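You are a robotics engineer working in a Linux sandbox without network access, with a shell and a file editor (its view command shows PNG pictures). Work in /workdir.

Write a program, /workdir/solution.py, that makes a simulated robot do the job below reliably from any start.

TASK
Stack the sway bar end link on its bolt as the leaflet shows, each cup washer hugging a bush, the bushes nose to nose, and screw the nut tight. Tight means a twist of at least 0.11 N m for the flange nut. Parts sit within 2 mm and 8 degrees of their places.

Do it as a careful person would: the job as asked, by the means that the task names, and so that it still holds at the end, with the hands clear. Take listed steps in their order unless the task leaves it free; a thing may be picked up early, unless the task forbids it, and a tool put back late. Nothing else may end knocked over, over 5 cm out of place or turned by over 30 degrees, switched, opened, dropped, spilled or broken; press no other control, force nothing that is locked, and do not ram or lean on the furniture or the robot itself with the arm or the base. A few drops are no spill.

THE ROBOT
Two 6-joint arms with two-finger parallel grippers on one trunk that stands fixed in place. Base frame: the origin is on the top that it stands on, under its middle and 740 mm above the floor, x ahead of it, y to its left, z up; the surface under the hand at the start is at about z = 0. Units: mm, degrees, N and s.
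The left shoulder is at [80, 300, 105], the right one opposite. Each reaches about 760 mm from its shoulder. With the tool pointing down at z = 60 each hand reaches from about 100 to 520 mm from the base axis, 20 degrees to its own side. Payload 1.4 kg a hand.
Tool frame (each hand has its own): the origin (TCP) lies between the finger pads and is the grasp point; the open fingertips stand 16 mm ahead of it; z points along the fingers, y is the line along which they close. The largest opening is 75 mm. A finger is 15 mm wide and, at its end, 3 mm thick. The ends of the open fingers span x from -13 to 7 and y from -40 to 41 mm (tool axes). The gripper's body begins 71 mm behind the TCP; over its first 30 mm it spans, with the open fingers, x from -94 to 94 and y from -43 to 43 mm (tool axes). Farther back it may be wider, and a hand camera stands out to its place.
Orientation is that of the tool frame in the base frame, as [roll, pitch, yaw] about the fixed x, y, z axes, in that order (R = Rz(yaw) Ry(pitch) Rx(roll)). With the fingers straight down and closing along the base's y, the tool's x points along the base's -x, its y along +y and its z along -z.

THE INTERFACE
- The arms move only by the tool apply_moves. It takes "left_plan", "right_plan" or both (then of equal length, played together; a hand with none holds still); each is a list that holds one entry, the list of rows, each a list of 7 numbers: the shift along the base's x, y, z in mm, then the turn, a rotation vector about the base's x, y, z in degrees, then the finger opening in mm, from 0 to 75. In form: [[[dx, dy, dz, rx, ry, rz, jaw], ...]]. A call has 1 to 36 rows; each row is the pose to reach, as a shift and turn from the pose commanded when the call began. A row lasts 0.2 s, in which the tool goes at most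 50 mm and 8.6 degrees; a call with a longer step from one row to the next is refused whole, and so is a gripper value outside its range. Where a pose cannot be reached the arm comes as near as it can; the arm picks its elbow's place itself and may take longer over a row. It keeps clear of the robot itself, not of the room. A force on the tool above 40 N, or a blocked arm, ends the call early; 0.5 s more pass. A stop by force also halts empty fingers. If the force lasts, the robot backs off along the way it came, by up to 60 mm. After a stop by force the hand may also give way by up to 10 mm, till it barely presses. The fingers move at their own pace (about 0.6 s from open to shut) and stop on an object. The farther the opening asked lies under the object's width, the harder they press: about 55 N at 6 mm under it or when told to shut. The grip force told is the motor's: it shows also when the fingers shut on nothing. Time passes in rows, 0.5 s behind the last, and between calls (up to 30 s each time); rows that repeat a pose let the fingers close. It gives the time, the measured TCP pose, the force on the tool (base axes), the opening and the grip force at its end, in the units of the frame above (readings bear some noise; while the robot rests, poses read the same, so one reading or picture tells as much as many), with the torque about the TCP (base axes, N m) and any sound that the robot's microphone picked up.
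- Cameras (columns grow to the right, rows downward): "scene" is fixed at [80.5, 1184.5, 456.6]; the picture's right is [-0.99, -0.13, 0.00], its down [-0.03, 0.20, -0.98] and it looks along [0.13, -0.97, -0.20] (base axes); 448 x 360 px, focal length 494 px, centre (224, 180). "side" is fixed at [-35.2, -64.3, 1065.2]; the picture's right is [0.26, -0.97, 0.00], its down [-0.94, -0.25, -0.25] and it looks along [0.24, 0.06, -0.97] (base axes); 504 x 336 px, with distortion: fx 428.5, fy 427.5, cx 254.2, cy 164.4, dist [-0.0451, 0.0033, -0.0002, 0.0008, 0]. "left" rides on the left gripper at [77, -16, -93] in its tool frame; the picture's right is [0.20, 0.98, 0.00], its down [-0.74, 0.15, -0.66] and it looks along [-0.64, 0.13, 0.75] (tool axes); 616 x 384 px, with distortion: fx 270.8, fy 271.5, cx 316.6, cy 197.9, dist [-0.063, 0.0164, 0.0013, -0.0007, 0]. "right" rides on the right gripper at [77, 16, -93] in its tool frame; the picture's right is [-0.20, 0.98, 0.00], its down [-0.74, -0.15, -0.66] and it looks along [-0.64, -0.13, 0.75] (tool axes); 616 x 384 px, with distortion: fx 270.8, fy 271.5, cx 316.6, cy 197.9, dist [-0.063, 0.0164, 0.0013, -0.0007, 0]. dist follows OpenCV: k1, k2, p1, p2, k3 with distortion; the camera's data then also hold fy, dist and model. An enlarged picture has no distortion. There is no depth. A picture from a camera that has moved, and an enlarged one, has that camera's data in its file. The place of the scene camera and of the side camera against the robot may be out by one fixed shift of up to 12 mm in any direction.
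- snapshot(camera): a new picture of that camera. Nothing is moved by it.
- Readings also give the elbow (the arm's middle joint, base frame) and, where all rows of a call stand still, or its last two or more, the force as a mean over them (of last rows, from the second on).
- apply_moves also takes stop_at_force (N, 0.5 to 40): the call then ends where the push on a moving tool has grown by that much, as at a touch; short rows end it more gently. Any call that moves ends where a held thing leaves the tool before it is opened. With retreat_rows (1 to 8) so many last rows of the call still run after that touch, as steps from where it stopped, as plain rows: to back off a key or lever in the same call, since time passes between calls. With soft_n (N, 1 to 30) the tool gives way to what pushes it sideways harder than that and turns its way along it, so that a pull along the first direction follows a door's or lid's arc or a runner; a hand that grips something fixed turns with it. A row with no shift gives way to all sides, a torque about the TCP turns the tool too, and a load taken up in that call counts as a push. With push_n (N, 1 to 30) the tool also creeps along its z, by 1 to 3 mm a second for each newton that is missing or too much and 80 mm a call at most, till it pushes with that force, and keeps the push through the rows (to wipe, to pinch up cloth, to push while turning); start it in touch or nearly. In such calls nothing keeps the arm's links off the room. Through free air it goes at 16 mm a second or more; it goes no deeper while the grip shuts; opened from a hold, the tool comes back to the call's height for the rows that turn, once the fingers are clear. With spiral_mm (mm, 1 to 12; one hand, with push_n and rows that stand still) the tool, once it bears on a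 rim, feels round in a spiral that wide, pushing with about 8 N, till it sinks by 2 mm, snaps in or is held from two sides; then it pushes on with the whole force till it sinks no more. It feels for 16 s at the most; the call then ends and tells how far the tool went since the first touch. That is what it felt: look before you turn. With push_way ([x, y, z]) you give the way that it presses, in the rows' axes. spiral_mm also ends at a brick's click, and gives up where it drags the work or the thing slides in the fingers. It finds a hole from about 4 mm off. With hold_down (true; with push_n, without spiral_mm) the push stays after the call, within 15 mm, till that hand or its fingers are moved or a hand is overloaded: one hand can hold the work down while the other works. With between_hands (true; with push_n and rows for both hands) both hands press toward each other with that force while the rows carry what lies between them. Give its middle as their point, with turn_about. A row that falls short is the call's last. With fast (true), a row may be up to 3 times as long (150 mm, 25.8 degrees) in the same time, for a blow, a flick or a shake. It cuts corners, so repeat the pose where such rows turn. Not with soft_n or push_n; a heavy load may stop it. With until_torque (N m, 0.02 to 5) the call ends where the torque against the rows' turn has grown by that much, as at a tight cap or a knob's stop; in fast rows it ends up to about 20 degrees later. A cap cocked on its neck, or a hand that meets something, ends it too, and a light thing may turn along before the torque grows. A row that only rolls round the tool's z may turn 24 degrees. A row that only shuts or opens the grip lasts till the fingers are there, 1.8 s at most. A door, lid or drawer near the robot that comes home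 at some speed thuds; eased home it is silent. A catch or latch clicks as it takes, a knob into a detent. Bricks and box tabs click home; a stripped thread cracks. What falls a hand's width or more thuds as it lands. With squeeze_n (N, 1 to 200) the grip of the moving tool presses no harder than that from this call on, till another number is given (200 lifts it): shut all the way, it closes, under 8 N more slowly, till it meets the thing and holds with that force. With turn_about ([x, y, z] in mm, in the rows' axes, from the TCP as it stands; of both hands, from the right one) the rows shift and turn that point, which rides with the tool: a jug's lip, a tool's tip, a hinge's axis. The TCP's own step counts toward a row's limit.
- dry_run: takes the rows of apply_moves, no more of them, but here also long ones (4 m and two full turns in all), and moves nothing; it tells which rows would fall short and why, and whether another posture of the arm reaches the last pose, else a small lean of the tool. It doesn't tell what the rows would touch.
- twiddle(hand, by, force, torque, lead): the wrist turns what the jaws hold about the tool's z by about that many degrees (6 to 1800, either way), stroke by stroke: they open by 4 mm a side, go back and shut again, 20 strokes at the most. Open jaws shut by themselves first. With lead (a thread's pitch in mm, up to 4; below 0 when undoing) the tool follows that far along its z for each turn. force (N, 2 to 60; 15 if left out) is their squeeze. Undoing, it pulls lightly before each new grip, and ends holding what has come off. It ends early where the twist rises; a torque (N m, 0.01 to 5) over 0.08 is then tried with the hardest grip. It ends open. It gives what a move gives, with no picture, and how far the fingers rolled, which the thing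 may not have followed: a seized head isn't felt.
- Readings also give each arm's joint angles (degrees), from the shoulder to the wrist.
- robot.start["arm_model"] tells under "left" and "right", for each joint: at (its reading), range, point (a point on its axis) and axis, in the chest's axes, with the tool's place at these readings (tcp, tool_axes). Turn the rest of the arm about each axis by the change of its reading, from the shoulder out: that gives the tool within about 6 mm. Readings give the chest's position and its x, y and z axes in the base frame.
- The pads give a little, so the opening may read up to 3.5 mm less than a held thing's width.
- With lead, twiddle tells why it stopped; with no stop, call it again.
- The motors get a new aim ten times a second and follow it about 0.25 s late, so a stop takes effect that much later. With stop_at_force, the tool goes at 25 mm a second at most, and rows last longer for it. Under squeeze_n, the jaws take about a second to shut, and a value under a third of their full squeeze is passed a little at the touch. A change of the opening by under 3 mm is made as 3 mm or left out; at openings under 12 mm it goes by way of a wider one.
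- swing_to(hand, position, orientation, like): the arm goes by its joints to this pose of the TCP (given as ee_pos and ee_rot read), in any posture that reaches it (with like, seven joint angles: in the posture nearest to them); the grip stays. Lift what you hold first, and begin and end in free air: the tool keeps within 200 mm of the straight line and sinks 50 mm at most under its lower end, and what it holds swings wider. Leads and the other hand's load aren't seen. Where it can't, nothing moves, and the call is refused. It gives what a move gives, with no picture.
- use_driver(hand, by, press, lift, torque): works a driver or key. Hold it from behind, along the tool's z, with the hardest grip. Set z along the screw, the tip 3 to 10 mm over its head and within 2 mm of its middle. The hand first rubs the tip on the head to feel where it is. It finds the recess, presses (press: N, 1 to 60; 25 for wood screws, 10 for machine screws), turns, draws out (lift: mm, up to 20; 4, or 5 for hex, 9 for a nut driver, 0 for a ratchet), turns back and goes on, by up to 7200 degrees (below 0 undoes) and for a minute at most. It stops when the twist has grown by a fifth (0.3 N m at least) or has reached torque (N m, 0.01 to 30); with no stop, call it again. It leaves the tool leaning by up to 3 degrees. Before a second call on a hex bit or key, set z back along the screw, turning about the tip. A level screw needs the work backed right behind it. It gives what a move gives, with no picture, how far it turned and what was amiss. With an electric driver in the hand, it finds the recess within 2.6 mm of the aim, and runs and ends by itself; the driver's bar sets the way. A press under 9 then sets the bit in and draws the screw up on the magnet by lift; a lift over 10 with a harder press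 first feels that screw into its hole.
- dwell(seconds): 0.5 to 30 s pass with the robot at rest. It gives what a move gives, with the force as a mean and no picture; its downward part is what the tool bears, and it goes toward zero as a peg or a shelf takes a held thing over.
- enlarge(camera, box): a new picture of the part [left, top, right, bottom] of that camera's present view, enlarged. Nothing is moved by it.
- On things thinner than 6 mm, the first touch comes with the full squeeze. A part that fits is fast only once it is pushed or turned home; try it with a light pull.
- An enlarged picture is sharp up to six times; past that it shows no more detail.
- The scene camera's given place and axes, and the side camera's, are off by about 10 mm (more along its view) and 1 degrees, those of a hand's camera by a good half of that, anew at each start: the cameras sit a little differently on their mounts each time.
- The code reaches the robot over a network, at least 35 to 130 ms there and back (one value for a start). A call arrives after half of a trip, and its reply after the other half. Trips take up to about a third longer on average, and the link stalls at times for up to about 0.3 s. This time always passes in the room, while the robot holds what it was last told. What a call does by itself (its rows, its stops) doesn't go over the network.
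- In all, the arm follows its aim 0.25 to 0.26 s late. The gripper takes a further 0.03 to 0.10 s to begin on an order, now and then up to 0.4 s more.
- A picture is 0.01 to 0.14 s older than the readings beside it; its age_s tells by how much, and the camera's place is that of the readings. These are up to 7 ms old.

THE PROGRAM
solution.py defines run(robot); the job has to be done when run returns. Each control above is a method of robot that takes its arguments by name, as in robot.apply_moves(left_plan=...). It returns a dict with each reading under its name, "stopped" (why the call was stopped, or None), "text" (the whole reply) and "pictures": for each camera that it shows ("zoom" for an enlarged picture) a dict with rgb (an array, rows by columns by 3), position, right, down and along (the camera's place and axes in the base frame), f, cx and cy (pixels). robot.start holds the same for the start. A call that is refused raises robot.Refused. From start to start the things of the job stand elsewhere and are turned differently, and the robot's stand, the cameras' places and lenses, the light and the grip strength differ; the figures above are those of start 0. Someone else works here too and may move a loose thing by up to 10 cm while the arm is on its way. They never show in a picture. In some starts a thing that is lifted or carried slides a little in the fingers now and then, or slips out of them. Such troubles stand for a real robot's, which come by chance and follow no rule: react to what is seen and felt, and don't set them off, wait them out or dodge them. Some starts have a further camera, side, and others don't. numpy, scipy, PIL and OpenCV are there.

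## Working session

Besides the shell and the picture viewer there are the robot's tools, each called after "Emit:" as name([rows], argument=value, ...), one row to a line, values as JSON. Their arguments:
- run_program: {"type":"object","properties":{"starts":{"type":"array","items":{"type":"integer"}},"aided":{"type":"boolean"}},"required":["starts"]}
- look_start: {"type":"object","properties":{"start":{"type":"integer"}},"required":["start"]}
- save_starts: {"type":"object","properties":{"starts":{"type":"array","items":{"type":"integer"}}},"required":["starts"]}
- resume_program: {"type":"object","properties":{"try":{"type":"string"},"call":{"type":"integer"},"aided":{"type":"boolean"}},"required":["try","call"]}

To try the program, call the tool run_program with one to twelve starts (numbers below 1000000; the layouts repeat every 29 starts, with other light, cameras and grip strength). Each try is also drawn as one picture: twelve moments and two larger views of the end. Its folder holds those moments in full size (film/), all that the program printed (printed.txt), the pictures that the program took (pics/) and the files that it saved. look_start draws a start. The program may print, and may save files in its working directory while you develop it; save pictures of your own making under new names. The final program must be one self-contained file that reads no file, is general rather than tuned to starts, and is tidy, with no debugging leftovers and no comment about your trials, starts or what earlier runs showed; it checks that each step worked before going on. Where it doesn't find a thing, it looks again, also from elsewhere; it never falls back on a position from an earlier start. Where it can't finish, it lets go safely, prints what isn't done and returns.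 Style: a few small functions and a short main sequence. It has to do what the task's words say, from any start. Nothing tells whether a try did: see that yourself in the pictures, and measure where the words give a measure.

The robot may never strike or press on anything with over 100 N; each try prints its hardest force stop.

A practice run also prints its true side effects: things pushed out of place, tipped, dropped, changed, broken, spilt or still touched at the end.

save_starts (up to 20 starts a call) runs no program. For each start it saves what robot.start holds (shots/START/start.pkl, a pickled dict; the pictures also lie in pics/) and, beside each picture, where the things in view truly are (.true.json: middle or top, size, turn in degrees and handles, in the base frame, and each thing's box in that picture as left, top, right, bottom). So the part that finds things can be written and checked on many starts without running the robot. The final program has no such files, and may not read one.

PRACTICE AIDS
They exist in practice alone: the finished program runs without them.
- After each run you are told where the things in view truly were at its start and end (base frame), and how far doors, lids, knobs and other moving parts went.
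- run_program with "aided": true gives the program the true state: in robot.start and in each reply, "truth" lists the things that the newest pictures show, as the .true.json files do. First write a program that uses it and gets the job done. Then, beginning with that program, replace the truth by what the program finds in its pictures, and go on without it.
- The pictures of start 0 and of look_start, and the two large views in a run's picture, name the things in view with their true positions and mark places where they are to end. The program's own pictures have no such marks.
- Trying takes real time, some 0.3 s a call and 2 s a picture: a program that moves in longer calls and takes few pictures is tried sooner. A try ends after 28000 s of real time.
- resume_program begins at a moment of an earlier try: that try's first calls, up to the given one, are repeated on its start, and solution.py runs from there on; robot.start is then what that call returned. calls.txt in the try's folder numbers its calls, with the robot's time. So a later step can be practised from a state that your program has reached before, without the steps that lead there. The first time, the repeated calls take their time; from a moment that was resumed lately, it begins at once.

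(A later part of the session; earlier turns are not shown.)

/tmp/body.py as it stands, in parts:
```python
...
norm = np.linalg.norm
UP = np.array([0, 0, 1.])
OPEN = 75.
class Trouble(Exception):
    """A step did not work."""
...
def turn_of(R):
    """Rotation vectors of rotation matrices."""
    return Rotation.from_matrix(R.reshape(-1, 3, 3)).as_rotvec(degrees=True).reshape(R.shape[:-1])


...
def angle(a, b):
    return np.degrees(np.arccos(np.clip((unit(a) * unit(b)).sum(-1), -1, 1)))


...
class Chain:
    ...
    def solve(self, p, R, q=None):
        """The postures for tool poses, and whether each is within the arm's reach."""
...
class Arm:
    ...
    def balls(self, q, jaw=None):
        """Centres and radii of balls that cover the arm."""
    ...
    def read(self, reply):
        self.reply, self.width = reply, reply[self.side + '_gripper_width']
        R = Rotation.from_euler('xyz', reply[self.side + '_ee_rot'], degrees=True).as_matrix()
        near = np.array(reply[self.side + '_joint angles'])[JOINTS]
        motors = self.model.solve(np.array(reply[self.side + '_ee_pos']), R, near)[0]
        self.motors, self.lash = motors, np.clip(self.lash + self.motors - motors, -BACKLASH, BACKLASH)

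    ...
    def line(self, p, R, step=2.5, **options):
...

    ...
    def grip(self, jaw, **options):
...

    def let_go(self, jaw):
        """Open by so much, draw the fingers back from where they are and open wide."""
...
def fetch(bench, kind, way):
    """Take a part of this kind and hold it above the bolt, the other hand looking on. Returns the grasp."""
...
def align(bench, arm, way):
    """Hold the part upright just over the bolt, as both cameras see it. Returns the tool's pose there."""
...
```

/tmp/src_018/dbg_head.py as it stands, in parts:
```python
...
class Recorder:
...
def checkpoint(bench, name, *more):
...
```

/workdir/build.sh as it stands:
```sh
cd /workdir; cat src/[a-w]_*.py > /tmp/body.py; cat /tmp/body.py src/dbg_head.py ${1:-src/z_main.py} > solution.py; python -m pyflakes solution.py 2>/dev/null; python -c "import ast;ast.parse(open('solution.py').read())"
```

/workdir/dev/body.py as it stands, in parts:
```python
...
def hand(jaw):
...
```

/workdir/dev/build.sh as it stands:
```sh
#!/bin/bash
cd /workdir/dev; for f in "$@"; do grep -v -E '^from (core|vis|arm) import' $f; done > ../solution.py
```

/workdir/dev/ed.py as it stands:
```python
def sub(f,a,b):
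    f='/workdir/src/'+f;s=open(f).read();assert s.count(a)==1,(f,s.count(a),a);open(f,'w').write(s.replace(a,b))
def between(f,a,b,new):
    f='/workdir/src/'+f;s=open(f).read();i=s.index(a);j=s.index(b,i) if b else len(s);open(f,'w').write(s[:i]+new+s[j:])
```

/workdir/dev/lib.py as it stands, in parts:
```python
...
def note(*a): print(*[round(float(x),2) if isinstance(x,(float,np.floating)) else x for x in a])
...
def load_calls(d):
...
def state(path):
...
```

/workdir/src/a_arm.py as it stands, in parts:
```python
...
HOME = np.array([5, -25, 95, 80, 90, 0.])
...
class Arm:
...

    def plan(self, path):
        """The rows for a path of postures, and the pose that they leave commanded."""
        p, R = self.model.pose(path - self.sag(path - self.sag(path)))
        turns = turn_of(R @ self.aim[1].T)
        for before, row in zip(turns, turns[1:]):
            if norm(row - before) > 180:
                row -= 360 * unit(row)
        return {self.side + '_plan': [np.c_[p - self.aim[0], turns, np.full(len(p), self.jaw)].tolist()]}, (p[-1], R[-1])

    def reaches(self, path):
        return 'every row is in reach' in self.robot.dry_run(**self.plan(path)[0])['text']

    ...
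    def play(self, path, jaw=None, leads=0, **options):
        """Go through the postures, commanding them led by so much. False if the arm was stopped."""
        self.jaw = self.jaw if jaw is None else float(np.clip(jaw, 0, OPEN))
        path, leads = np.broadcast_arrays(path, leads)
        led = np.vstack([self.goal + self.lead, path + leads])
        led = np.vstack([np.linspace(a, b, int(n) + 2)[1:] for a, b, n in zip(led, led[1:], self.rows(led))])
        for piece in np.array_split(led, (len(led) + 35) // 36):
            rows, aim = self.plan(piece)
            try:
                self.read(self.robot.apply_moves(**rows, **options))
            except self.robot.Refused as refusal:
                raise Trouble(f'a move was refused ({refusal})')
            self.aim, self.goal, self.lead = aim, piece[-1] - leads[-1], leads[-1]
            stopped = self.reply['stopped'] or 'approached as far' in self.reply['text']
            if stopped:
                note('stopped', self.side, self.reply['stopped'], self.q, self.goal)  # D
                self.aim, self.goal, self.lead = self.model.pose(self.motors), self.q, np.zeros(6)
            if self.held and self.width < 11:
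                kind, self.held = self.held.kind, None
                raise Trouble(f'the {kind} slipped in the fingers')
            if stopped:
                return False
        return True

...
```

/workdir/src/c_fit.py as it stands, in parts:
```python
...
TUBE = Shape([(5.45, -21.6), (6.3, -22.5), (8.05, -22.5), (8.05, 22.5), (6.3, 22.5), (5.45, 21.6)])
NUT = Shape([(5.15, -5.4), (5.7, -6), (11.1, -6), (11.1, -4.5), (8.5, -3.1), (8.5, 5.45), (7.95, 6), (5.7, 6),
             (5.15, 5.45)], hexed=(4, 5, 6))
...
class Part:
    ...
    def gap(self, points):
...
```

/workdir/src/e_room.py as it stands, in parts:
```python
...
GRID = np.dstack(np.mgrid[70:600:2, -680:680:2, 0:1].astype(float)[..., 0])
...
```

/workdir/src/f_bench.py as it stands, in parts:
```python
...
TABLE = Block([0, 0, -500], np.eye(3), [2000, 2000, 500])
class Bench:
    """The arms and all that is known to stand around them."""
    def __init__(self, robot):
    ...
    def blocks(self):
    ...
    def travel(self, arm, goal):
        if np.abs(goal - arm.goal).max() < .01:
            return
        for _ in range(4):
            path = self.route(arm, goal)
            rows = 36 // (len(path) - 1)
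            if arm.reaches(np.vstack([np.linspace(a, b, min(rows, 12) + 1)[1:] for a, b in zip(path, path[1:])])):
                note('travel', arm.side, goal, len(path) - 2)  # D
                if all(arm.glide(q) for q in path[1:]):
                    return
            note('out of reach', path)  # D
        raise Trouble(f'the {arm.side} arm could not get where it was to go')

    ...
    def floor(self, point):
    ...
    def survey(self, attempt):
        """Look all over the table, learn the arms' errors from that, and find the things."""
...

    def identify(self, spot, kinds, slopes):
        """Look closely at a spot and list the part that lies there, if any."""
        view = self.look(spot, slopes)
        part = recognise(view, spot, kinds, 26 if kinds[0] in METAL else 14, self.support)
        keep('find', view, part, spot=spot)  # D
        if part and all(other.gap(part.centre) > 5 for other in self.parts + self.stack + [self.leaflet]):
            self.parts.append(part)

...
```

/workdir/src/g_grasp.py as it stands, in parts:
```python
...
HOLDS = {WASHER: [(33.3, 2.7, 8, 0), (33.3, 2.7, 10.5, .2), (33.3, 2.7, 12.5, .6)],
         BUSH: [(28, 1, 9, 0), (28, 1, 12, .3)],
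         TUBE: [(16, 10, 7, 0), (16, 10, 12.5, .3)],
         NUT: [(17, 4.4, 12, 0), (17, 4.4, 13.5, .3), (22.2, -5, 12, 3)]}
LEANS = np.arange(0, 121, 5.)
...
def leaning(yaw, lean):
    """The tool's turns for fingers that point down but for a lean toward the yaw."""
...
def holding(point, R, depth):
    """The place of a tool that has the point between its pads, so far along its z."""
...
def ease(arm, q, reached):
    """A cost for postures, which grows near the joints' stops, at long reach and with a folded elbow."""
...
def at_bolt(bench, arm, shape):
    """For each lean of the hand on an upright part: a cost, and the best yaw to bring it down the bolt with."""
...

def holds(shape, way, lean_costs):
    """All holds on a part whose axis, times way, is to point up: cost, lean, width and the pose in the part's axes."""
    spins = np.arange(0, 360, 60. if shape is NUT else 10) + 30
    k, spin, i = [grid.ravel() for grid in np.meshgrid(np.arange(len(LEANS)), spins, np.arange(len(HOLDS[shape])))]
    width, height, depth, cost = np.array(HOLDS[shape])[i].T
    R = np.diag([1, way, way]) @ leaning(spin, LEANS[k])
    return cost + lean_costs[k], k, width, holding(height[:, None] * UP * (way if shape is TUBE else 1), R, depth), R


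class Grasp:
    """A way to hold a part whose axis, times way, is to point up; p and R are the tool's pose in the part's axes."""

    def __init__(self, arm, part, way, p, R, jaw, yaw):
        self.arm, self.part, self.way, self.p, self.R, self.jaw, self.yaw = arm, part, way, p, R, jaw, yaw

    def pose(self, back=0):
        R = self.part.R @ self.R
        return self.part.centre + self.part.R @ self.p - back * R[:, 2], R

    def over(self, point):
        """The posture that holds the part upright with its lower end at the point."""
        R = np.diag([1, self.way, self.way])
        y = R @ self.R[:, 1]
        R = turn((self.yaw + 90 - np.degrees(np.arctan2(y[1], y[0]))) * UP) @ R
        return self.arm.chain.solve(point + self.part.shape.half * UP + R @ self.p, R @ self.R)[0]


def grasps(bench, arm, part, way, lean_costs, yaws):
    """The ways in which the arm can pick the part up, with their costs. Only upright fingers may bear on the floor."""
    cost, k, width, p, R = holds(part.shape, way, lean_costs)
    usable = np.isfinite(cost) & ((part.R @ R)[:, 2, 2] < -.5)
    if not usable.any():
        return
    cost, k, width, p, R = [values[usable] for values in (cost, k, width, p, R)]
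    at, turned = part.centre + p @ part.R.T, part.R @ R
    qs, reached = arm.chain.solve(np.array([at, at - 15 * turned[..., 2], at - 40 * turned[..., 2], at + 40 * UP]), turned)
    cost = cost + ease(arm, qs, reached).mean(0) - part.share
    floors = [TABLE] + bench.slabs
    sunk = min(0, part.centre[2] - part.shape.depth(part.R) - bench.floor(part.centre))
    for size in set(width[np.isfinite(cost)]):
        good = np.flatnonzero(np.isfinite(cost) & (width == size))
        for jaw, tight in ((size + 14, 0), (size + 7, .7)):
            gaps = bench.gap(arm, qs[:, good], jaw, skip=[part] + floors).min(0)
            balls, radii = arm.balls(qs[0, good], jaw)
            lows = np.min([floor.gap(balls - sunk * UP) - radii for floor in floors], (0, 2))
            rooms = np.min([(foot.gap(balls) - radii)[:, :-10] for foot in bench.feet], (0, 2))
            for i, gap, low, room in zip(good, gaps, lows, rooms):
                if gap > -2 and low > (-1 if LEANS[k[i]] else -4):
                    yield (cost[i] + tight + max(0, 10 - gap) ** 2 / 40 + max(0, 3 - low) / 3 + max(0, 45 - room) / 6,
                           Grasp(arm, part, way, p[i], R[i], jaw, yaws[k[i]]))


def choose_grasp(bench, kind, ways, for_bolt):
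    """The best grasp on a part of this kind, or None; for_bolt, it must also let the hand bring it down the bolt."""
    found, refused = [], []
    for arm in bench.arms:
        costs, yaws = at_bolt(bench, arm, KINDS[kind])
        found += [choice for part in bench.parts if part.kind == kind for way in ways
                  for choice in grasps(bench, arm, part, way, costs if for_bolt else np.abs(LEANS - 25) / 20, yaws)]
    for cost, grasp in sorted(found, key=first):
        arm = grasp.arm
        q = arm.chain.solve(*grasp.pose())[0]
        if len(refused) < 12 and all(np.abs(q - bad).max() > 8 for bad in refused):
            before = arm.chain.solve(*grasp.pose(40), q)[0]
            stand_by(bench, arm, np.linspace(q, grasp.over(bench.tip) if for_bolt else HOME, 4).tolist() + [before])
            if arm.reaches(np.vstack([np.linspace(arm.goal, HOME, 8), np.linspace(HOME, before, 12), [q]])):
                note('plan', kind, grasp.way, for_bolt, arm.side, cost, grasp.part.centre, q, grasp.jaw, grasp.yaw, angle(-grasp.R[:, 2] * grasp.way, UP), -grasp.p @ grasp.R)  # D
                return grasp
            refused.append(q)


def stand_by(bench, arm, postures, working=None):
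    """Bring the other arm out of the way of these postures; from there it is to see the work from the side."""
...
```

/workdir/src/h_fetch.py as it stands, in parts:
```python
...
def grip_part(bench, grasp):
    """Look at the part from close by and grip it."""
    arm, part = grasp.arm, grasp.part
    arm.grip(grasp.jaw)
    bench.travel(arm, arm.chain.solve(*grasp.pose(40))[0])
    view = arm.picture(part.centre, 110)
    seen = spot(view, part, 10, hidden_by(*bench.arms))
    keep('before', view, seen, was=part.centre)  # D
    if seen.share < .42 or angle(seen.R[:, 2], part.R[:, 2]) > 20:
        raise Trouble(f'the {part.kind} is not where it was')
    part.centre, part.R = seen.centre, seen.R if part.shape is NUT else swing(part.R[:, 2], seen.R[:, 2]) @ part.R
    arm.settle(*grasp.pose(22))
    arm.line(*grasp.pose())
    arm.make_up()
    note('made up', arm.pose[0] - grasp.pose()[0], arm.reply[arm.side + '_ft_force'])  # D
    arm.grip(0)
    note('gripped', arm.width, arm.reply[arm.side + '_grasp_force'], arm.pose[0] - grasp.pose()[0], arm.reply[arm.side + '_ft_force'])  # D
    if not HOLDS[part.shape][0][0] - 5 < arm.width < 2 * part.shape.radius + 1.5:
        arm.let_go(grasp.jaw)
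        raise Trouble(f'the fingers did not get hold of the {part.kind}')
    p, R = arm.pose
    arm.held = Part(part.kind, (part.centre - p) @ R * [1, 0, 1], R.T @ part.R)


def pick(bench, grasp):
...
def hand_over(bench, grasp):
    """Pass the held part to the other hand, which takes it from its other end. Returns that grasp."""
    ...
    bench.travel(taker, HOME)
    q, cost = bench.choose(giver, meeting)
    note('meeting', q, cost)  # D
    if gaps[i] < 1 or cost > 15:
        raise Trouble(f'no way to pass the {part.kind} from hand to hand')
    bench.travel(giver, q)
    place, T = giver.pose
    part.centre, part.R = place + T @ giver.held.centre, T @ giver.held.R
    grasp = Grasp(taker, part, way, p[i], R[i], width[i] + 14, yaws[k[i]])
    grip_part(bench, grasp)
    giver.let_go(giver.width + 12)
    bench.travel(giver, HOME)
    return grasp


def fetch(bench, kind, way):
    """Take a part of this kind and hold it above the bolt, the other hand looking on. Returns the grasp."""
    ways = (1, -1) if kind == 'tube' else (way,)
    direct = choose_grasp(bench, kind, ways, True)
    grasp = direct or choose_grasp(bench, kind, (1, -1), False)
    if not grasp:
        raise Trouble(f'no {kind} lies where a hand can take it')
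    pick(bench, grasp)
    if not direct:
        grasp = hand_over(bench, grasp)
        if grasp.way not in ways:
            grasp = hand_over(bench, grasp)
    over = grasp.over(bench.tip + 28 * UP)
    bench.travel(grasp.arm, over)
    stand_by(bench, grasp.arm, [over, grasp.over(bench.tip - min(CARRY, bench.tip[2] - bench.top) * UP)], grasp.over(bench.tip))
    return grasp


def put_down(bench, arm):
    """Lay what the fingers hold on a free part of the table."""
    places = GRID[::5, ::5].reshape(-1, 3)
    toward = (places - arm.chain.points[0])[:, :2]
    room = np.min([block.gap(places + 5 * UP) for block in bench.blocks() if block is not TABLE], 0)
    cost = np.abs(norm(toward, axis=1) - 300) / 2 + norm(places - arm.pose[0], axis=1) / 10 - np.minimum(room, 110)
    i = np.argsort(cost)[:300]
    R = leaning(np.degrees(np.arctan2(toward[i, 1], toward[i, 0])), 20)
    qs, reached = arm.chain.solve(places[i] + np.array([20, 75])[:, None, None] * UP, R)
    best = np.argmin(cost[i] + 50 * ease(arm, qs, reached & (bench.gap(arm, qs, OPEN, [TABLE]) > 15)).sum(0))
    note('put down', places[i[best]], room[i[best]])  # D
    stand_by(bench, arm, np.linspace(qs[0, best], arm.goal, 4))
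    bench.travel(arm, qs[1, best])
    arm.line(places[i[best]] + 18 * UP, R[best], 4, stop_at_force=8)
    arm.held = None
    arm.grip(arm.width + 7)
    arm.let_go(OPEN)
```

```bash
cd /workdir; python - <<'E'
exec(open('dev/ed.py').read())
sub('g_grasp.py','''(foot.gap(balls) - radii)[:, :-10] for''','''(foot.gap(balls - arm.error[18:21]) - radii)[:, :-10] for''')
sub('g_grasp.py','''if len(refused) < 12 and all(np.abs(q - bad).max() > 8 for bad in refused):''','''if len(refused) < 25 and all(np.abs(q - bad).max() > 5 for bad in refused):''')
E
cat > src/x_exp.py <<'E'
def run(robot):
    robot = Recorder(robot)
    bench = Bench(robot)
    bench.survey(0)
    checkpoint(bench, 0)
    grasp = fetch(bench, 'nut', 1)
    align(bench, grasp.arm, 1)
E
sh build.sh src/x_exp.py
```

```text
(no output)
```

Emit:
run_program(starts=[65,94,123,152])

```text
start 65: the program crashed; ended at 262 s after 172 calls; force stops 0; side effects: link nut is still touched; picture: runs/028_start65/film.png
truly, at the start (base frame, mm): cup washer middle [297.0, 260.0, 27.0], turned -90.0 degrees; blue link bush middle [329.0, -418.0, 10.0], turned -93.0 degrees; blue link bush middle [371.0, -334.0, 22.0], turned -84.0 degrees; cup washer middle [297.0, 200.0, 24.0], turned -90.0 degrees; spacer tube middle [336.0, 48.0, 8.0], turned 1.0 degrees; cup washer middle [353.0, 200.0, 27.0], turned -90.0 degrees; yellow link bush middle [470.0, -278.0, 10.0], turned 160.0 degrees; yellow link bush middle [427.0, -328.0, 22.0], turned -84.0 degrees; cup washer middle [353.0, 260.0, 24.0], turned -90.0 degrees; flange nut middle [162.0, 247.0, 6.0], turned 34.0 degrees; bush board middle [392.0, -271.0, 11.0], turned -84.0 degrees; washer board middle [325.0, 200.0, 15.0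], turned -90.0 degrees; end link leaflet middle [520.0, 64.0, 133.0], turned -84.0 degrees
truly, at the end (base frame, mm): cup washer middle [297.0, 260.0, 27.0], turned -90.0 degrees; blue link bush middle [329.0, -418.0, 10.0], turned -93.0 degrees; blue link bush middle [371.0, -334.0, 22.0], turned -84.0 degrees; cup washer middle [297.0, 200.0, 24.0], turned -90.0 degrees; spacer tube middle [336.0, 48.0, 8.0], turned 1.0 degrees; cup washer middle [353.0, 200.0, 27.0], turned -90.0 degrees; yellow link bush middle [470.0, -278.0, 10.0], turned 160.0 degrees; yellow link bush middle [427.0, -328.0, 22.0], turned -84.0 degrees; cup washer middle [353.0, 260.0, 24.0], turned -90.0 degrees; flange nut middle [323.0, -39.0, 327.0], turned -167.0 degrees; end link leaflet middle [520.0, 64.0, 133.0], turned -84.0 degrees; washer board middle [325.0, 200.0, 15.0], turned -90.0 degrees; bush board middle [392.0, -271.0, 11.0], turned -84.0 degrees
Traceback (most recent call last):
  File "solution.py", line 1492, in run
    grasp = fetch(bench, 'nut', 1)
  File "solution.py", line 1237, in fetch
    grasp = hand_over(bench, grasp)
  File "solution.py", line 1222, in hand_over
    grip_part(bench, grasp)
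    ~~~~~~~~~^^^^^^^^^^^^^^
  File "solution.py", line 1166, in grip_part
    raise Trouble(f'the fingers did not get hold of the {part.kind}')
<run_path>.Trouble: the fingers did not get hold of the nut

start 94: the program crashed; ended at 174 s after 132 calls; force stops 0; side effects: none; picture: runs/028_start94/film.png
truly, at the start (base frame, mm): cup washer middle [297.0, 260.0, 27.0], turned -90.0 degrees; blue link bush middle [329.0, -418.0, 10.0], turned -93.0 degrees; blue link bush middle [371.0, -334.0, 22.0], turned -84.0 degrees; cup washer middle [297.0, 200.0, 24.0], turned -90.0 degrees; spacer tube middle [336.0, 48.0, 8.0], turned 1.0 degrees; cup washer middle [353.0, 200.0, 27.0], turned -90.0 degrees; yellow link bush middle [470.0, -278.0, 10.0], turned 160.0 degrees; yellow link bush middle [427.0, -328.0, 22.0], turned -84.0 degrees; cup washer middle [353.0, 260.0, 24.0], turned -90.0 degrees; flange nut middle [162.0, 247.0, 6.0], turned 34.0 degrees; bush board middle [392.0, -271.0, 11.0], turned -84.0 degrees; washer board middle [325.0, 200.0, 15.0], turned -90.0 degrees; end link leaflet middle [520.0, 64.0, 133.0], turned -84.0 degrees
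truly, at the end (base frame, mm): cup washer middle [297.0, 260.0, 27.0], turned -90.0 degrees; blue link bush middle [329.0, -418.0, 10.0], turned -93.0 degrees; blue link bush middle [371.0, -334.0, 22.0], turned -84.0 degrees; cup washer middle [297.0, 200.0, 24.0], turned -90.0 degrees; spacer tube middle [336.0, 48.0, 8.0], turned 1.0 degrees; cup washer middle [353.0, 200.0, 27.0], turned -90.0 degrees; yellow link bush middle [470.0, -278.0, 10.0], turned 160.0 degrees; yellow link bush middle [427.0, -328.0, 22.0], turned -84.0 degrees; cup washer middle [353.0, 260.0, 24.0], turned -90.0 degrees; flange nut middle [162.0, 247.0, 6.0], turned 34.0 degrees; bush board middle [392.0, -271.0, 11.0], turned -84.0 degrees; end link leaflet middle [520.0, 64.0, 133.0], turned -84.0 degrees; washer board middle [325.0, 200.0, 15.0], turned -90.0 degrees
Traceback (most recent call last):
  File "solution.py", line 1492, in run
    grasp = fetch(bench, 'nut', 1)
  File "solution.py", line 1234, in fetch
    raise Trouble(f'no {kind} lies where a hand can take it')
<run_path>.Trouble: no nut lies where a hand can take it

start 123: the program crashed; ended at 336 s after 220 calls; force stops 0; side effects: none; picture: runs/028_start123/film.png
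truly, at the start (base frame, mm): cup washer middle [297.0, 260.0, 27.0], turned -90.0 degrees; blue link bush middle [329.0, -418.0, 10.0], turned -93.0 degrees; blue link bush middle [371.0, -334.0, 22.0], turned -84.0 degrees; cup washer middle [297.0, 200.0, 24.0], turned -90.0 degrees; spacer tube middle [336.0, 48.0, 8.0], turned 1.0 degrees; cup washer middle [353.0, 200.0, 27.0], turned -90.0 degrees; yellow link bush middle [470.0, -278.0, 10.0], turned 160.0 degrees; yellow link bush middle [427.0, -328.0, 22.0], turned -84.0 degrees; cup washer middle [353.0, 260.0, 24.0], turned -90.0 degrees; flange nut middle [162.0, 247.0, 6.0], turned 34.0 degrees; bush board middle [392.0, -271.0, 11.0], turned -84.0 degrees; washer board middle [325.0, 200.0, 15.0], turned -90.0 degrees; end link leaflet middle [520.0, 64.0, 133.0], turned -84.0 degrees
truly, at the end (base frame, mm): cup washer middle [297.0, 260.0, 27.0], turned -90.0 degrees; blue link bush middle [329.0, -418.0, 10.0], turned -93.0 degrees; blue link bush middle [371.0, -334.0, 22.0], turned -84.0 degrees; cup washer middle [297.0, 200.0, 24.0], turned -90.0 degrees; spacer tube middle [336.0, 48.0, 8.0], turned 1.0 degrees; cup washer middle [353.0, 200.0, 27.0], turned -90.0 degrees; yellow link bush middle [470.0, -278.0, 10.0], turned 160.0 degrees; yellow link bush middle [427.0, -328.0, 22.0], turned -84.0 degrees; cup washer middle [353.0, 260.0, 24.0], turned -90.0 degrees; flange nut middle [461.0, -416.0, 6.0], turned 18.0 degrees; bush board middle [392.0, -271.0, 11.0], turned -84.0 degrees; end link leaflet middle [520.0, 64.0, 133.0], turned -84.0 degrees; washer board middle [325.0, 200.0, 15.0], turned -90.0 degrees
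Traceback (most recent call last):
  File "solution.py", line 1492, in run
    grasp = fetch(bench, 'nut', 1)
  File "solution.py", line 1241, in fetch
    bench.travel(grasp.arm, over)
    ~~~~~~~~~~~~^^^^^^^^^^^^^^^^^
  File "solution.py", line 855, in travel
    if all(arm.glide(q) for q in path[1:]):
       ~~~^^^^^^^^^^^^^^^^^^^^^^^^^^^^^^^^
  File "solution.py", line 855, in <genexpr>
    if all(arm.glide(q) for q in path[1:]):
           ~~~~~~~~~^^^
  File "solution.py", line 254, in glide
    return self.play(self.goal + (q - self.goal) * share[:, None], jaw)
           ~~~~~~~~~^^^^^^^^^^^^^^^^^^^^^^^^^^^^^^^^^^^^^^^^^^^^^^^^^^^
  File "solution.py", line 243, in play
    raise Trouble(f'the {kind} slipped in the fingers')
<run_path>.Trouble: the nut slipped in the fingers

start 152: the program crashed; ended at 186 s after 135 calls; force stops 0; side effects: none; picture: runs/028_start152/film.png
truly, at the start (base frame, mm): cup washer middle [297.0, 260.0, 27.0], turned -90.0 degrees; blue link bush middle [329.0, -418.0, 10.0], turned -93.0 degrees; blue link bush middle [371.0, -334.0, 22.0], turned -84.0 degrees; cup washer middle [297.0, 200.0, 24.0], turned -90.0 degrees; spacer tube middle [336.0, 48.0, 8.0], turned 1.0 degrees; cup washer middle [353.0, 200.0, 27.0], turned -90.0 degrees; yellow link bush middle [470.0, -278.0, 10.0], turned 160.0 degrees; yellow link bush middle [427.0, -328.0, 22.0], turned -84.0 degrees; cup washer middle [353.0, 260.0, 24.0], turned -90.0 degrees; flange nut middle [162.0, 247.0, 6.0], turned 34.0 degrees; bush board middle [392.0, -271.0, 11.0], turned -84.0 degrees; washer board middle [325.0, 200.0, 15.0], turned -90.0 degrees; end link leaflet middle [520.0, 64.0, 133.0], turned -84.0 degrees
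truly, at the end (base frame, mm): cup washer middle [297.0, 260.0, 27.0], turned -90.0 degrees; blue link bush middle [329.0, -418.0, 10.0], turned -93.0 degrees; blue link bush middle [371.0, -334.0, 22.0], turned -84.0 degrees; cup washer middle [297.0, 200.0, 24.0], turned -90.0 degrees; spacer tube middle [336.0, 48.0, 8.0], turned 1.0 degrees; cup washer middle [353.0, 200.0, 27.0], turned -90.0 degrees; yellow link bush middle [470.0, -278.0, 10.0], turned 160.0 degrees; yellow link bush middle [427.0, -328.0, 22.0], turned -84.0 degrees; cup washer middle [353.0, 260.0, 24.0], turned -90.0 degrees; flange nut middle [162.0, 247.0, 6.0], turned 34.0 degrees; bush board middle [392.0, -271.0, 11.0], turned -84.0 degrees; washer board middle [325.0, 200.0, 15.0], turned -90.0 degrees; end link leaflet middle [520.0, 64.0, 133.0], turned -84.0 degrees
Traceback (most recent call last):
  File "solution.py", line 1492, in run
    grasp = fetch(bench, 'nut', 1)
  File "solution.py", line 1234, in fetch
    raise Trouble(f'no {kind} lies where a hand can take it')
<run_path>.Trouble: no nut lies where a hand can take it
```

```bash
cd /workdir; for s in 65 94 123 152; do echo == $s; sed -n '/checkpoint 0/,$p' runs/028_start$s/log.txt | grep -v -E "travel|stand by" | cut -c1-190; tail -3 runs/028_start$s/printed.txt; grep -c dry_run runs/028_start$s/calls.txt; done
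```

```text
== 65
[121 42] checkpoint 0 121
[148 47] plan nut 1 False left 1.75 [170.24 245.87   5.77] [ 10.51 -19.89 145.52  60.53  91.5   44.25] 31.0 -21.64 0.0 [-0.5  0.  16.4]
[152 47] before nut [170.61 245.68   6.17] [-0.02  0.    1.  ] 0.69
[155 47] made up [-0.96 -0.06 -0.7 ] [-0.1, -0.1, 0.0]
[156 47] gripped 16.0 50.0 [-0.46 -0.12 -1.13] [0.6, -0.3, 1.3]
[158 47] held nut [170.04 247.01  45.26] [-0.01 -0.01  1.  ] 0.63
[158 48] hand over 0.5 3.97 30.0 [-5.71  5.96 22.23] [[-0.42  0.87  0.25]
 [ 0.75  0.49 -0.45]
 [-0.51 -0.01 -0.86]]
[160 50] meeting [ 40.37 -15.29 123.02  -8.84  53.34 -88.6 ] 2.5
[166 50] before nut [329.58 -39.77 324.37] [-0.22  0.97  0.03] 0.57
[168 50] made up [ 0.73 -0.08  0.22] [2.4, -2.2, 2.3]
[169 51] gripped 25.8 49.7 [-0.73 -0.39 -0.78] [0.6, -2.4, 1.0]
  File "solution.py", line 1166, in grip_part
    raise Trouble(f'the fingers did not get hold of the {part.kind}')
<run_path>.Trouble: the fingers did not get hold of the nut
41
== 94
[88 26] checkpoint 0 88
  File "solution.py", line 1234, in fetch
    raise Trouble(f'no {kind} lies where a hand can take it')
<run_path>.Trouble: no nut lies where a hand can take it
46
== 123
[148 46] checkpoint 0 148
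[173 50] plan nut 1 False left 1.73 [169.07 247.07   4.36] [ 10.01 -19.26 145.18  60.61  91.41  43.96] 31.0 -21.66 0.0 [-0.5  0.  16.4]
[177 51] before nut [170.41 246.45   5.58] [-0.02 -0.    1.  ] 0.7
[179 51] made up [ 0.31  0.59 -0.35] [0.4, -0.5, 0.2]
[180 51] gripped 16.0 49.6 [ 0.34  0.57 -0.35] [0.1, 0.0, 0.7]
[182 51] held nut [170.5  247.64  44.78] [-0.02 -0.02  1.  ] 0.7
[182 51] hand over 3.5 8.03 30.0 [ 2.64 -5.27 31.66] [[ 0.42 -0.87 -0.25]
 [-0.76 -0.49  0.42]
 [-0.49  0.01 -0.87]]
[184 54] meeting [ 27.41 -22.9  125.66  -1.5   54.66  68.84] 1.58
[190 54] before nut [298.61  15.11 312.24] [-0.42  0.91  0.05] 0.57
[194 54] made up [ 0.03  1.12 -1.06] [-2.5, -0.2, -0.8]
[195 54] gripped 21.6 50.1 [ 0.13  1.16 -1.19] [0.2, -1.1, 0.6]
[201 55] held nut [298.25  16.71 310.45] [-0.36  0.93  0.08] 0.59
[201 55] hand over 0.93 10.05 35.0 [11.5  -5.69 27.2 ] [[ 0.03 -0.79 -0.61]
 [-0.78 -0.4   0.48]
 [-0.62  0.46 -0.64]]
[201 57] meeting [ 20.26   2.81  91.17  43.92  30.   102.29] 1.65
[207 58] before nut [358.42 -10.63 325.16] [-0.17  0.97  0.14] 0.71
[212 58] made up [-0.5  -1.9   2.17] [0.0, -0.1, -0.5]
[213 58] gripped 22.0 49.8 [-0.55 -1.89  0.37] [-0.3, 0.2, 0.0]
[214 58] stopped right stopped in row 1 (left hand): the held thing left the tool; the commanded pose is now the measured one [ 20.75   2.14  92.    43.14  29.99 102.29] [ 20.26   2.81  91.1
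  File "solution.py", line 243, in play
    raise Trouble(f'the {kind} slipped in the fingers')
<run_path>.Trouble: the nut slipped in the fingers
54
== 152
[88 25] checkpoint 0 88
  File "solution.py", line 1234, in fetch
    raise Trouble(f'no {kind} lies where a hand can take it')
<run_path>.Trouble: no nut lies where a hand can take it
48
```

```bash
cd /workdir; sed 's/the arm would meet//; s/^\[[0-9 ]*\] //' runs/027_start65/log.txt | cut -c1-150 | tail -14; for f in runs/02[0-5]_start*/log.txt; do awk '/plan nut/{p=1} p&&/gripped/{printf "%s ", $4; p=0}' $f; done; echo; python - <<'E'
exec(open('dev/ed.py').read())
between('g_grasp.py','def holds(','class Grasp','''def holds(shape, way, lean_costs, askew=np.inf):
    """All holds on a part whose axis, times way, is to point up: cost, lean, width and the pose in the part's axes.

    A nut is held by its flange from below, and from above by its flats or, at the cost askew, off them.
    """
    k, spin, i = [grid.ravel() for grid in np.meshgrid(range(len(LEANS)), np.arange(0, 360, 10.), range(len(HOLDS[shape])))]
    width, height, depth, cost = np.array(HOLDS[shape])[i].T
    if shape is NUT:
        cost = np.where(height * way < 0, np.inf, cost + np.where((spin % 60 == 30) | (way < 0), 0, askew))
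    cost = cost + lean_costs[k]
    R = np.diag([1, way, way]) @ leaning(spin, LEANS[k])
    p = holding(height[:, None] * UP * (way if shape is TUBE else 1), R, depth)
    return [values[np.isfinite(cost)] for values in (cost, k, width, p, R)]


''')
sub('g_grasp.py','(22.2, -5, 12, 3)]','(22.2, -5, 12, 0)]')
sub('g_grasp.py','''    def __init__(self, arm, part, way, p, R, jaw, yaw):
        self.arm, self.part, self.way, self.p, self.R, self.jaw, self.yaw = arm, part, way, p, R, jaw, yaw
''','''    def __init__(self, arm, part, way, p, R, width, jaw, yaw):
        self.arm, self.part, self.way, self.p, self.R = arm, part, way, p, R
        self.width, self.jaw, self.yaw = width, jaw, yaw
''')
sub('g_grasp.py','''def grasps(bench, arm, part, way, lean_costs, yaws):
    """The ways in which the arm can pick the part up, with their costs. Only upright fingers may bear on the floor."""
    cost, k, width, p, R = holds(part.shape, way, lean_costs)
    usable = np.isfinite(cost) & ((part.R @ R)[:, 2, 2] < -.5)
''','''def grasps(bench, arm, part, way, for_bolt):
    """The ways in which the arm can pick the part up, with their costs. Only upright fingers may bear on the floor."""
    lean_costs, yaws = at_bolt(bench, arm, part.shape)
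    cost, k, width, p, R = holds(part.shape, way, lean_costs) if for_bolt else holds(part.shape, way, np.abs(LEANS - 25) / 20, 1)
    usable = (part.R @ R)[:, 2, 2] < -.5
''')
sub('g_grasp.py','p[i], R[i], jaw, yaws[k[i]]))','p[i], R[i], size, jaw, yaws[k[i]]))')
between('g_grasp.py','    found, refused = [], []','    for cost, grasp in sorted','''    found, refused = [choice for arm in bench.arms for part in bench.parts if part.kind == kind
                      for way in ways for choice in grasps(bench, arm, part, way, for_bolt)], []
''')
sub('g_grasp.py','''            refused.append(q)
''','''            refused.append(q)
            note('refused', for_bolt, arm.side, cost, q.round(), arm.other.q.round())  # D
''')
sub('h_fetch.py','HOLDS[part.shape][0][0] - 5 < arm.width < 2 * part.shape.radius + 1.5','-5 < arm.width - grasp.width < 3')
sub('h_fetch.py','R[i], width[i] + 14,','R[i], width[i], width[i] + 14,')
between('h_fetch.py','def fetch(','''    over = grasp.over(bench.tip + 28''','''def put_down(bench, arm):
    """Lay what the fingers hold on a free part of the table, upright if that can be. Returns the place."""
    places, held = GRID[::5, ::5].reshape(-1, 3), arm.held
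    toward = (places - arm.chain.points[0])[:, :2]
    room = np.min([block.gap(places + 5 * UP) for block in bench.blocks() if block is not TABLE], 0)
    cost = np.abs(norm(toward, axis=1) - 300) / 2 + norm(places - arm.pose[0], axis=1) / 10 - np.minimum(room, 110)
    i = np.argsort(cost)[:300]
    R = leaning(np.degrees(np.arctan2(toward[i, 1], toward[i, 0])), min(angle(abs(held.R[:, 2]), UP), 45) if held else 20)
    places = places[i] + max(18, held.shape.depth(R[0] @ held.R) - (R[0] @ held.centre)[2] if held else 0) * UP
    qs, reached = arm.chain.solve(np.array([places, places + 55 * UP]), R)
    best = np.argmin(cost[i] + 50 * ease(arm, qs, reached & (bench.gap(arm, qs, OPEN, [TABLE]) > 15)).sum(0))
    note('put down', places[best], room[i[best]])  # D
    stand_by(bench, arm, np.linspace(qs[0, best], arm.goal, 4))
    bench.travel(arm, qs[1, best])
    arm.line(places[best], R[best], 4, stop_at_force=8)
    arm.held = None
    arm.grip(arm.width + 7)
    arm.let_go(OPEN)
    return places[best] * [1, 1, 0]


def fetch(bench, kind, way):
    """Take a part of this kind and hold it above the bolt, the other hand looking on. Returns the grasp.

    Where no hand can take it straight there, it is passed from hand to hand. The small nut is rather moved into the open.
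    """
    ways = (1, -1) if kind == 'tube' else (way,)
    direct = choose_grasp(bench, kind, ways, True)
    if not direct and kind == 'nut' and (grasp := choose_grasp(bench, kind, ways, False)):
        pick(bench, grasp)
        bench.identify(put_down(bench, grasp.arm) + NUT.half * UP, [kind])
        direct = choose_grasp(bench, kind, ways, True)
    grasp = direct or choose_grasp(bench, kind, (-1,) if kind == 'nut' else (1, -1), False)
    if not grasp:
        raise Trouble(f'no {kind} lies where a hand can take it')
    pick(bench, grasp)
    if not direct:
        grasp = hand_over(bench, grasp)
        if grasp.way not in ways:
            grasp = hand_over(bench, grasp)
''')
s=open('src/h_fetch.py').read(); i=s.rindex('def put_down'); open('src/h_fetch.py','w').write(s[:i])
sub('f_bench.py','def identify(self, spot, kinds, slopes):','def identify(self, spot, kinds, slopes=(42, 62)):')
E
tail -12 src/h_fetch.py; sh build.sh src/x_exp.py;  cat > dev/t2.py <<'E'
exec(open('/workdir/dev/lib.py').read())
for s in (94,152,65):
  b,=state(f'runs/028_start{s}/state_0.pkl')
  part,=[p for p in b.parts if p.kind=='nut']; print(s,part.centre,turn_of(part.R))
  for arm in b.arms:
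    print(arm.error[18:21])
    seen=[]
    for c,x in sorted(grasps(b,arm,part,1,False),key=first):
        q=arm.chain.solve(*x.pose())[0]
        if any(np.abs(q - s).max() < 5 for s in seen) or len(seen)>5: continue
        seen.append(q); balls,radii=arm.balls(q,30)
        print(arm.side,round(c,2),q.round(),x.pose()[1][:,2],(b.feet[0].gap(balls-arm.error[18:21])-radii)[:-10].min().round())
E
python dev/t2.py
```

```text
right [171, 246, 6] 2.89 [ 74.  58.  43.  58.  67. -45.] [-0.28  0.41 -0.87] 33.53 OK
right [150, 240, 6] 1.03 [ 73.  43.  76.  28.  56. -41.] [-0.4   0.59 -0.71] 46.96 OK
right [150, 240, 6] 1.74 [ 74.  46.  69.  37.  60. -42.] [-0.36  0.53 -0.77] 39.95 OK
right [150, 240, 6] 2.78 [ 75.  49.  61.  45.  64. -43.] [-0.32  0.48 -0.82] 33.09 OK
right [150, 240, 6] 3.0 [ 83.  38.  83.  20. 102.  15.] [ 0.28  0.58 -0.77] 30.86 (row 14:  the robot's body; short by 11.0 mm and 1.0 degr
right [150, 240, 6] 3.17 [ 83.  42.  74.  30. 100.  16.] [ 0.25  0.52 -0.82] 29.27 (row 14:  the robot's body; short by 9.0 mm and 1.0 degre
right [150, 240, 6] 3.25 [ 84.  35.  91.  10. 103.  15.] [ 0.31  0.64 -0.71] 32.72 (row 14:  the robot's body; short by 13.0 mm and 1.0 degr
right [150, 240, 6] 3.34 [82. 47. 64. 40. 98. 16.] [ 0.22  0.45 -0.87] 27.97 (row 14:  the robot's body; short by 5.0 mm and 0.0 degre
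right [150, 240, 6] 3.58 [82. 53. 52. 51. 97. 16.] [ 0.19  0.38 -0.91] 26.2 (row 15:  the robot's body; short by 36.0 mm and 0.0 degr
right [150, 240, 6] 3.83 [ 76.  53.  52.  53.  68. -43.] [-0.28  0.41 -0.87] 26.49 OK
right [165, 300, 6] 3.54 [ 73.  62.  42.  44.  56. -41.] [-0.4   0.59 -0.71] 34.95 OK
right [165, 300, 6] 8.07 [ 82.  62.  39.  46. 100.  15.] [ 0.25  0.52 -0.82] 6.36 (row 14:  the other arm; short by 25.0 mm and 2.0 degrees
right [165, 300, 6] 9.01 [ 82.  54.  55.  32. 101.  15.] [ 0.28  0.58 -0.77] 4.47 (row 14:  the other arm; short by 25.0 mm and 2.0 degrees
right [165, 300, 6] 10.1 [ 83.  49.  67.  20. 103.  14.] [ 0.31  0.64 -0.71] 2.36 (row 14:  the other arm; short by 24.0 mm and 2.0 degrees
16.0 16.1 16.0 15.9 20.4 16.0 16.1 16.0 16.0 16.0 16.0 16.0 16.2 16.0 15.9 15.9 15.9 16.0 
        raise Trouble(f'no {kind} lies where a hand can take it')
    pick(bench, grasp)
    if not direct:
        grasp = hand_over(bench, grasp)
        if grasp.way not in ways:
            grasp = hand_over(bench, grasp)
    over = grasp.over(bench.tip + 28 * UP)
    bench.travel(grasp.arm, over)
    stand_by(bench, grasp.arm, [over, grasp.over(bench.tip - min(CARRY, bench.tip[2] - bench.top) * UP)], grasp.over(bench.tip))
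    return grasp


94 [170.84 247.37   5.82] [-0.45 -1.01  4.09]
[-14.82   3.66   0.84]
left 1.47 [ 23. -32. 151.  60.  79. -62.] [ 0.04 -0.27 -0.96] 45.0
left 1.48 [ 26. -33. 151.  59. 106.  59.] [ 0.23  0.14 -0.96] 45.0
left 1.58 [ 29. -29. 149.  60.  84. -57.] [ 0.03 -0.18 -0.98] 49.0
left 1.59 [ 20. -29. 149.  59. 101.  54.] [ 0.16  0.09 -0.98] 49.0
left 1.69 [ 34. -26. 148.  60.  89. -52.] [ 0.02 -0.09 -1.  ] 53.0
left 1.75 [ 11. -21. 146.  60.  93.  45.] [ 0.02 -0.01 -1.  ] 56.0
[14.81 -3.66 -0.84]
right 2.71 [ 74.  46.  70.  30.  58. -45.] [-0.38  0.58 -0.72] 44.0
right 2.71 [ 79.  38.  86.  10.  80. -15.] [-0.04  0.7  -0.71] 36.0
right 2.95 [ 75.  42.  78.  21.  64. -34.] [-0.28  0.64 -0.72] 42.0
right 3.18 [ 79.  41.  78.  20.  81. -16.] [-0.03  0.64 -0.77] 32.0
right 3.35 [ 77.  40.  83.  14.  72. -24.] [-0.16  0.68 -0.72] 39.0
right 3.63 [ 74.  55.  50.  50.  57. -58.] [-0.43  0.46 -0.78] 39.0
152 [169.73 246.47   7.72] [-1.15 -1.16  3.79]
[-15.48   2.67  -0.29]
left 1.48 [ 25. -34. 151.  60. 105.  58.] [ 0.24  0.13 -0.96] 45.0
left 1.49 [ 22. -33. 151.  61.  78. -63.] [ 0.04 -0.28 -0.96] 45.0
left 1.58 [ 28. -30. 149.  61.  84. -58.] [ 0.03 -0.19 -0.98] 49.0
left 1.59 [ 20. -30. 149.  60. 100.  53.] [ 0.16  0.08 -0.98] 49.0
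left 1.69 [ 33. -27. 148.  61.  88. -53.] [ 0.03 -0.11 -0.99] 53.0
left 1.75 [ 11. -22. 146.  61.  92.  45.] [ 0.02 -0.02 -1.  ] 56.0
[15.47 -2.67  0.29]
right 2.79 [ 74.  46.  70.  30.  58. -44.] [-0.38  0.57 -0.73] 44.0
right 2.79 [ 74.  40.  85.  12.  62. -32.] [-0.3   0.69 -0.66] 46.0
right 2.79 [ 73.  52.  59.  43.  53. -56.] [-0.47  0.5  -0.73] 46.0
right 2.93 [ 79.  38.  87.  10.  80. -14.] [-0.03  0.69 -0.72] 35.0
right 2.94 [ 78.  35.  94.   1.  79. -13.] [-0.04  0.75 -0.66] 39.0
right 3.15 [ 75.  42.  78.  21.  65. -33.] [-0.27  0.63 -0.73] 40.0
65 [170.24 245.87   5.77] [ -0.94   1.34 123.77]
[-14.58   2.67   1.05]
left 1.48 [ 22. -31. 150.  61.  78. -64.] [ 0.02 -0.28 -0.96] 45.0
left 1.49 [ 25. -32. 151.  59. 104.  58.] [ 0.22  0.12 -0.97] 45.0
left 1.58 [ 28. -29. 149.  60.  83. -58.] [ 0.01 -0.2  -0.98] 49.0
left 1.6 [ 19. -29. 149.  59.  99.  53.] [ 0.15  0.07 -0.99] 49.0
left 1.69 [ 33. -25. 148.  60.  88. -53.] [ 0.01 -0.11 -0.99] 53.0
left 1.75 [ 11. -20. 146.  61.  91.  44.] [ 0.   -0.02 -1.  ] 56.0
[14.58 -2.67 -1.05]
right 2.55 [ 78.  38.  86.  11.  79. -15.] [-0.04  0.69 -0.72] 37.0
right 2.58 [ 73.  47.  69.  31.  57. -44.] [-0.39  0.57 -0.72] 45.0
right 2.8 [ 75.  42.  77.  22.  64. -34.] [-0.28  0.63 -0.72] 43.0
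right 2.94 [ 78.  35.  93.   1.  78. -14.] [-0.05  0.75 -0.66] 41.0
right 3.01 [ 79.  41.  77.  21.  81. -15.] [-0.04  0.62 -0.78] 34.0
right 3.2 [ 77.  40.  82.  15.  71. -24.] [-0.17  0.67 -0.72] 40.0
```

```bash
cd /workdir; cat > dev/t2.py <<'E'
exec(open('/workdir/dev/lib.py').read())
for s in (94,):
  b,=state(f'runs/028_start{s}/state_0.pkl')
  calls=load_calls(f'runs/028_start{s}')
  for i in range(88,len(calls)):
    if calls[i][0]=='dry_run' and 'short' in calls[i][2]['text']:
        (k,v),=calls[i][1].items(); print(i,np.array(v[0][-1]).round(), calls[i][2]['text'].replace('hand would fall short: ','').replace('the arm would meet','')[:90])
E
python dev/t2.py
```

```text
90 [-278.  500.  -94.    2.  -31.   80.   75.] right row 21 (row 21:  the other arm; short by 23.0 mm and 0.0 degrees; no clear posture r
93 [-278.  501.  -94.   -2.  -28.   82.   75.] right row 21 (row 21:  the other arm; short by 30.0 mm and 0.0 degrees; no clear posture r
96 [-278.  502.  -94.   -6.  -24.   83.   75.] right row 21 (row 21:  the other arm; short by 38.0 mm and 0.0 degrees; no clear posture r
99 [-278.  503.  -94.  -11.  -21.   84.   75.] right row 19, 20, 21 (row 19:  the other arm; short by 25.0 mm and 3.0 degrees; no clear p
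102 [ -83.   -7. -318.   -1.   37.  -45.   75.] left row 19, 20, 21 (row 19:  the robot's body; short by 23.0 mm and 8.0 degrees; no clear
105 [-129.  441. -115.   -9.  -32.   67.   75.] right row 19, 20, 21 (row 19:  the other arm; short by 40.0 mm and 4.0 degrees; no clear p
106 [-138.  439. -115.  -15.  -29.    6.   75.] right row 18, 19, 20, 21 (row 18:  the other arm; short by 10.0 mm and 0.0 degrees; no cle
107 [ -65.    0. -327.   22.   45.  -37.   75.] left row 19, 20, 21 (row 19:  the robot's body; short by 7.0 mm and 2.0 degrees; no clear 
108 [ -67.   -4. -327.  -20.   38.   79.   75.] left row 20, 21 (row 20:  the robot's body; short by 21.0 mm and 4.0 degrees; no clear pos
109 [ -63.    1. -325.   27.   47.  -35.   75.] left row 20, 21 (row 20:  the robot's body; short by 19.0 mm and 7.0 degrees; no clear pos
110 [ -67.   -6. -326.  -20.   44.   79.   75.] left row 20, 21 (row 20:  the robot's body; short by 16.0 mm and 3.0 degrees; no clear pos
111 [ -61.    2. -323.   32.   48.  -34.   75.] left row 20, 21 (row 20:  the robot's body; short by 12.0 mm and 5.0 degrees; no clear pos
112 [ -68.   -9. -323.  -19.   56.   80.   75.] left row 21 (row 21:  the robot's body; short by 38.0 mm and 0.0 degrees; another posture 
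113 [ -67.   -1. -328.   17.   43.  -39.   75.] left row 19, 20, 21 (row 19:  the robot's body; short by 12.0 mm and 4.0 degrees; no clear
114 [ -65.   -3. -327.  -21.   32.   78.   75.] left row 19, 20, 21 (row 19:  the robot's body; short by 5.0 mm and 1.0 degrees; no clear 
115 [ -69.   -4. -330.   11.   41.  -40.   75.] left row 19, 20, 21 (row 19:  the robot's body; short by 17.0 mm and 6.0 degrees; no clear
116 [-129.  437. -115.    9.  -42.   61.   75.] right row 21 (row 21:  the robot's body; short by 20.0 mm and 0.0 degrees; no clear postur
117 [-129.  438. -115.    4.  -40.   63.   75.] right row 21 (row 21:  the other arm; short by 29.0 mm and 0.0 degrees; no clear posture r
118 [ -70.   -6. -330.    6.   39.  -42.   75.] left row 19, 20, 21 (row 19:  the robot's body; short by 21.0 mm and 7.0 degrees; no clear
119 [-129.  439. -115.   -0.  -37.   64.   75.] right row 21 (row 21:  the other arm; short by 38.0 mm and 0.0 degrees; no clear posture r
120 [ -71.   -9. -330.    0.   37.  -44.   75.] left row 19, 20, 21 (row 19:  the robot's body; short by 23.0 mm and 8.0 degrees; no clear
121 [ -67.   -9. -327.  -48.   33.  134.   75.] left row 20, 21 (row 20:  the robot's body; short by 23.0 mm and 11.0 degrees; no clear po
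122 [-129.  440. -115.   -5.  -35.   66.   75.] right row 20, 21 (row 20:  the other arm; short by 8.0 mm and 1.0 degrees; no clear postur
123 [ -64.   -3. -320.   10.   58.   24.   75.] left row 20, 21 (row 20:  the robot's body; short by 19.0 mm and 4.0 degrees; no clear pos
124 [ -69.  -11. -328.  -51.   40.  134.   75.] left row 19, 20, 21 (row 19:  the robot's body; short by 7.0 mm and 3.0 degrees; no clear 
125 [-129.  441. -115.   -9.  -32.   67.   75.] right row 19, 20, 21 (row 19:  the other arm; short by 40.0 mm and 4.0 degrees; no clear p
126 [ -63.   -2. -327.  -21.   26.   77.   75.] left row 19, 20, 21 (row 19:  the robot's body; short by 9.0 mm and 2.0 degrees; no clear 
127 [ -59.    2. -325.   53.   33.  -91.   75.] left row 19, 20, 21 (row 19:  the robot's body; short by 5.0 mm and 3.0 degrees; no clear 
128 [ -56.    3. -324.   59.   32.  -88.   75.] left row 19, 20, 21 (row 19:  the robot's body; short by 8.0 mm and 5.0 degrees; no clear 
129 [ -65.   -2. -323.    7.   54.   23.   75.] left row 19, 20, 21 (row 19:  the robot's body; short by 14.0 mm and 2.0 degrees; no clear
130 [ -59.    2. -330.   37.   50.  -32.   75.] left row 20, 21 (row 20:  the robot's body; short by 5.0 mm and 2.0 degrees; no clear post
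131 [ -66.   -2. -325.    4.   50.   23.   75.] left row 18, 19, 20, 21 (row 18:  the robot's body; short by 7.0 mm and 1.0 degrees; no cl
```

```bash
cd /workdir; python - <<'E'
exec(open('dev/ed.py').read())
sub('a_arm.py','''    def plan(self, path):
''','''    def plan(self, path, jaw):
''')
sub('a_arm.py','np.full(len(p), self.jaw)]','np.full(len(p), jaw)]')
sub('a_arm.py','''    def reaches(self, path):
        return 'every row is in reach' in self.robot.dry_run(**self.plan(path)[0])['text']''','''    def reaches(self, path, jaw):
        return 'every row is in reach' in self.robot.dry_run(**self.plan(path, jaw)[0])['text']''')
sub('a_arm.py','rows, aim = self.plan(piece)','rows, aim = self.plan(piece, self.jaw)')
sub('f_bench.py','for a, b in zip(path, path[1:])])):','for a, b in zip(path, path[1:])]), arm.jaw):')
sub('g_grasp.py','np.linspace(HOME, before, 12), [q]])):','np.linspace(HOME, before, 12), [q]]), grasp.jaw):')
sub('g_grasp.py','len(refused) < 25','len(refused) < 40')
E
cat > src/x_exp.py <<'E'
def run(robot):
    robot = Recorder(robot)
    bench = Bench(robot)
    bench.survey(0)
    checkpoint(bench, 0)
    try:
        grasp = fetch(bench, 'nut', 1)
        align(bench, grasp.arm, 1)
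        put_down(bench, grasp.arm)
    except Trouble as t:
        note('TROUBLE', t)
E
sh build.sh src/x_exp.py
```

```text
(no output)
```

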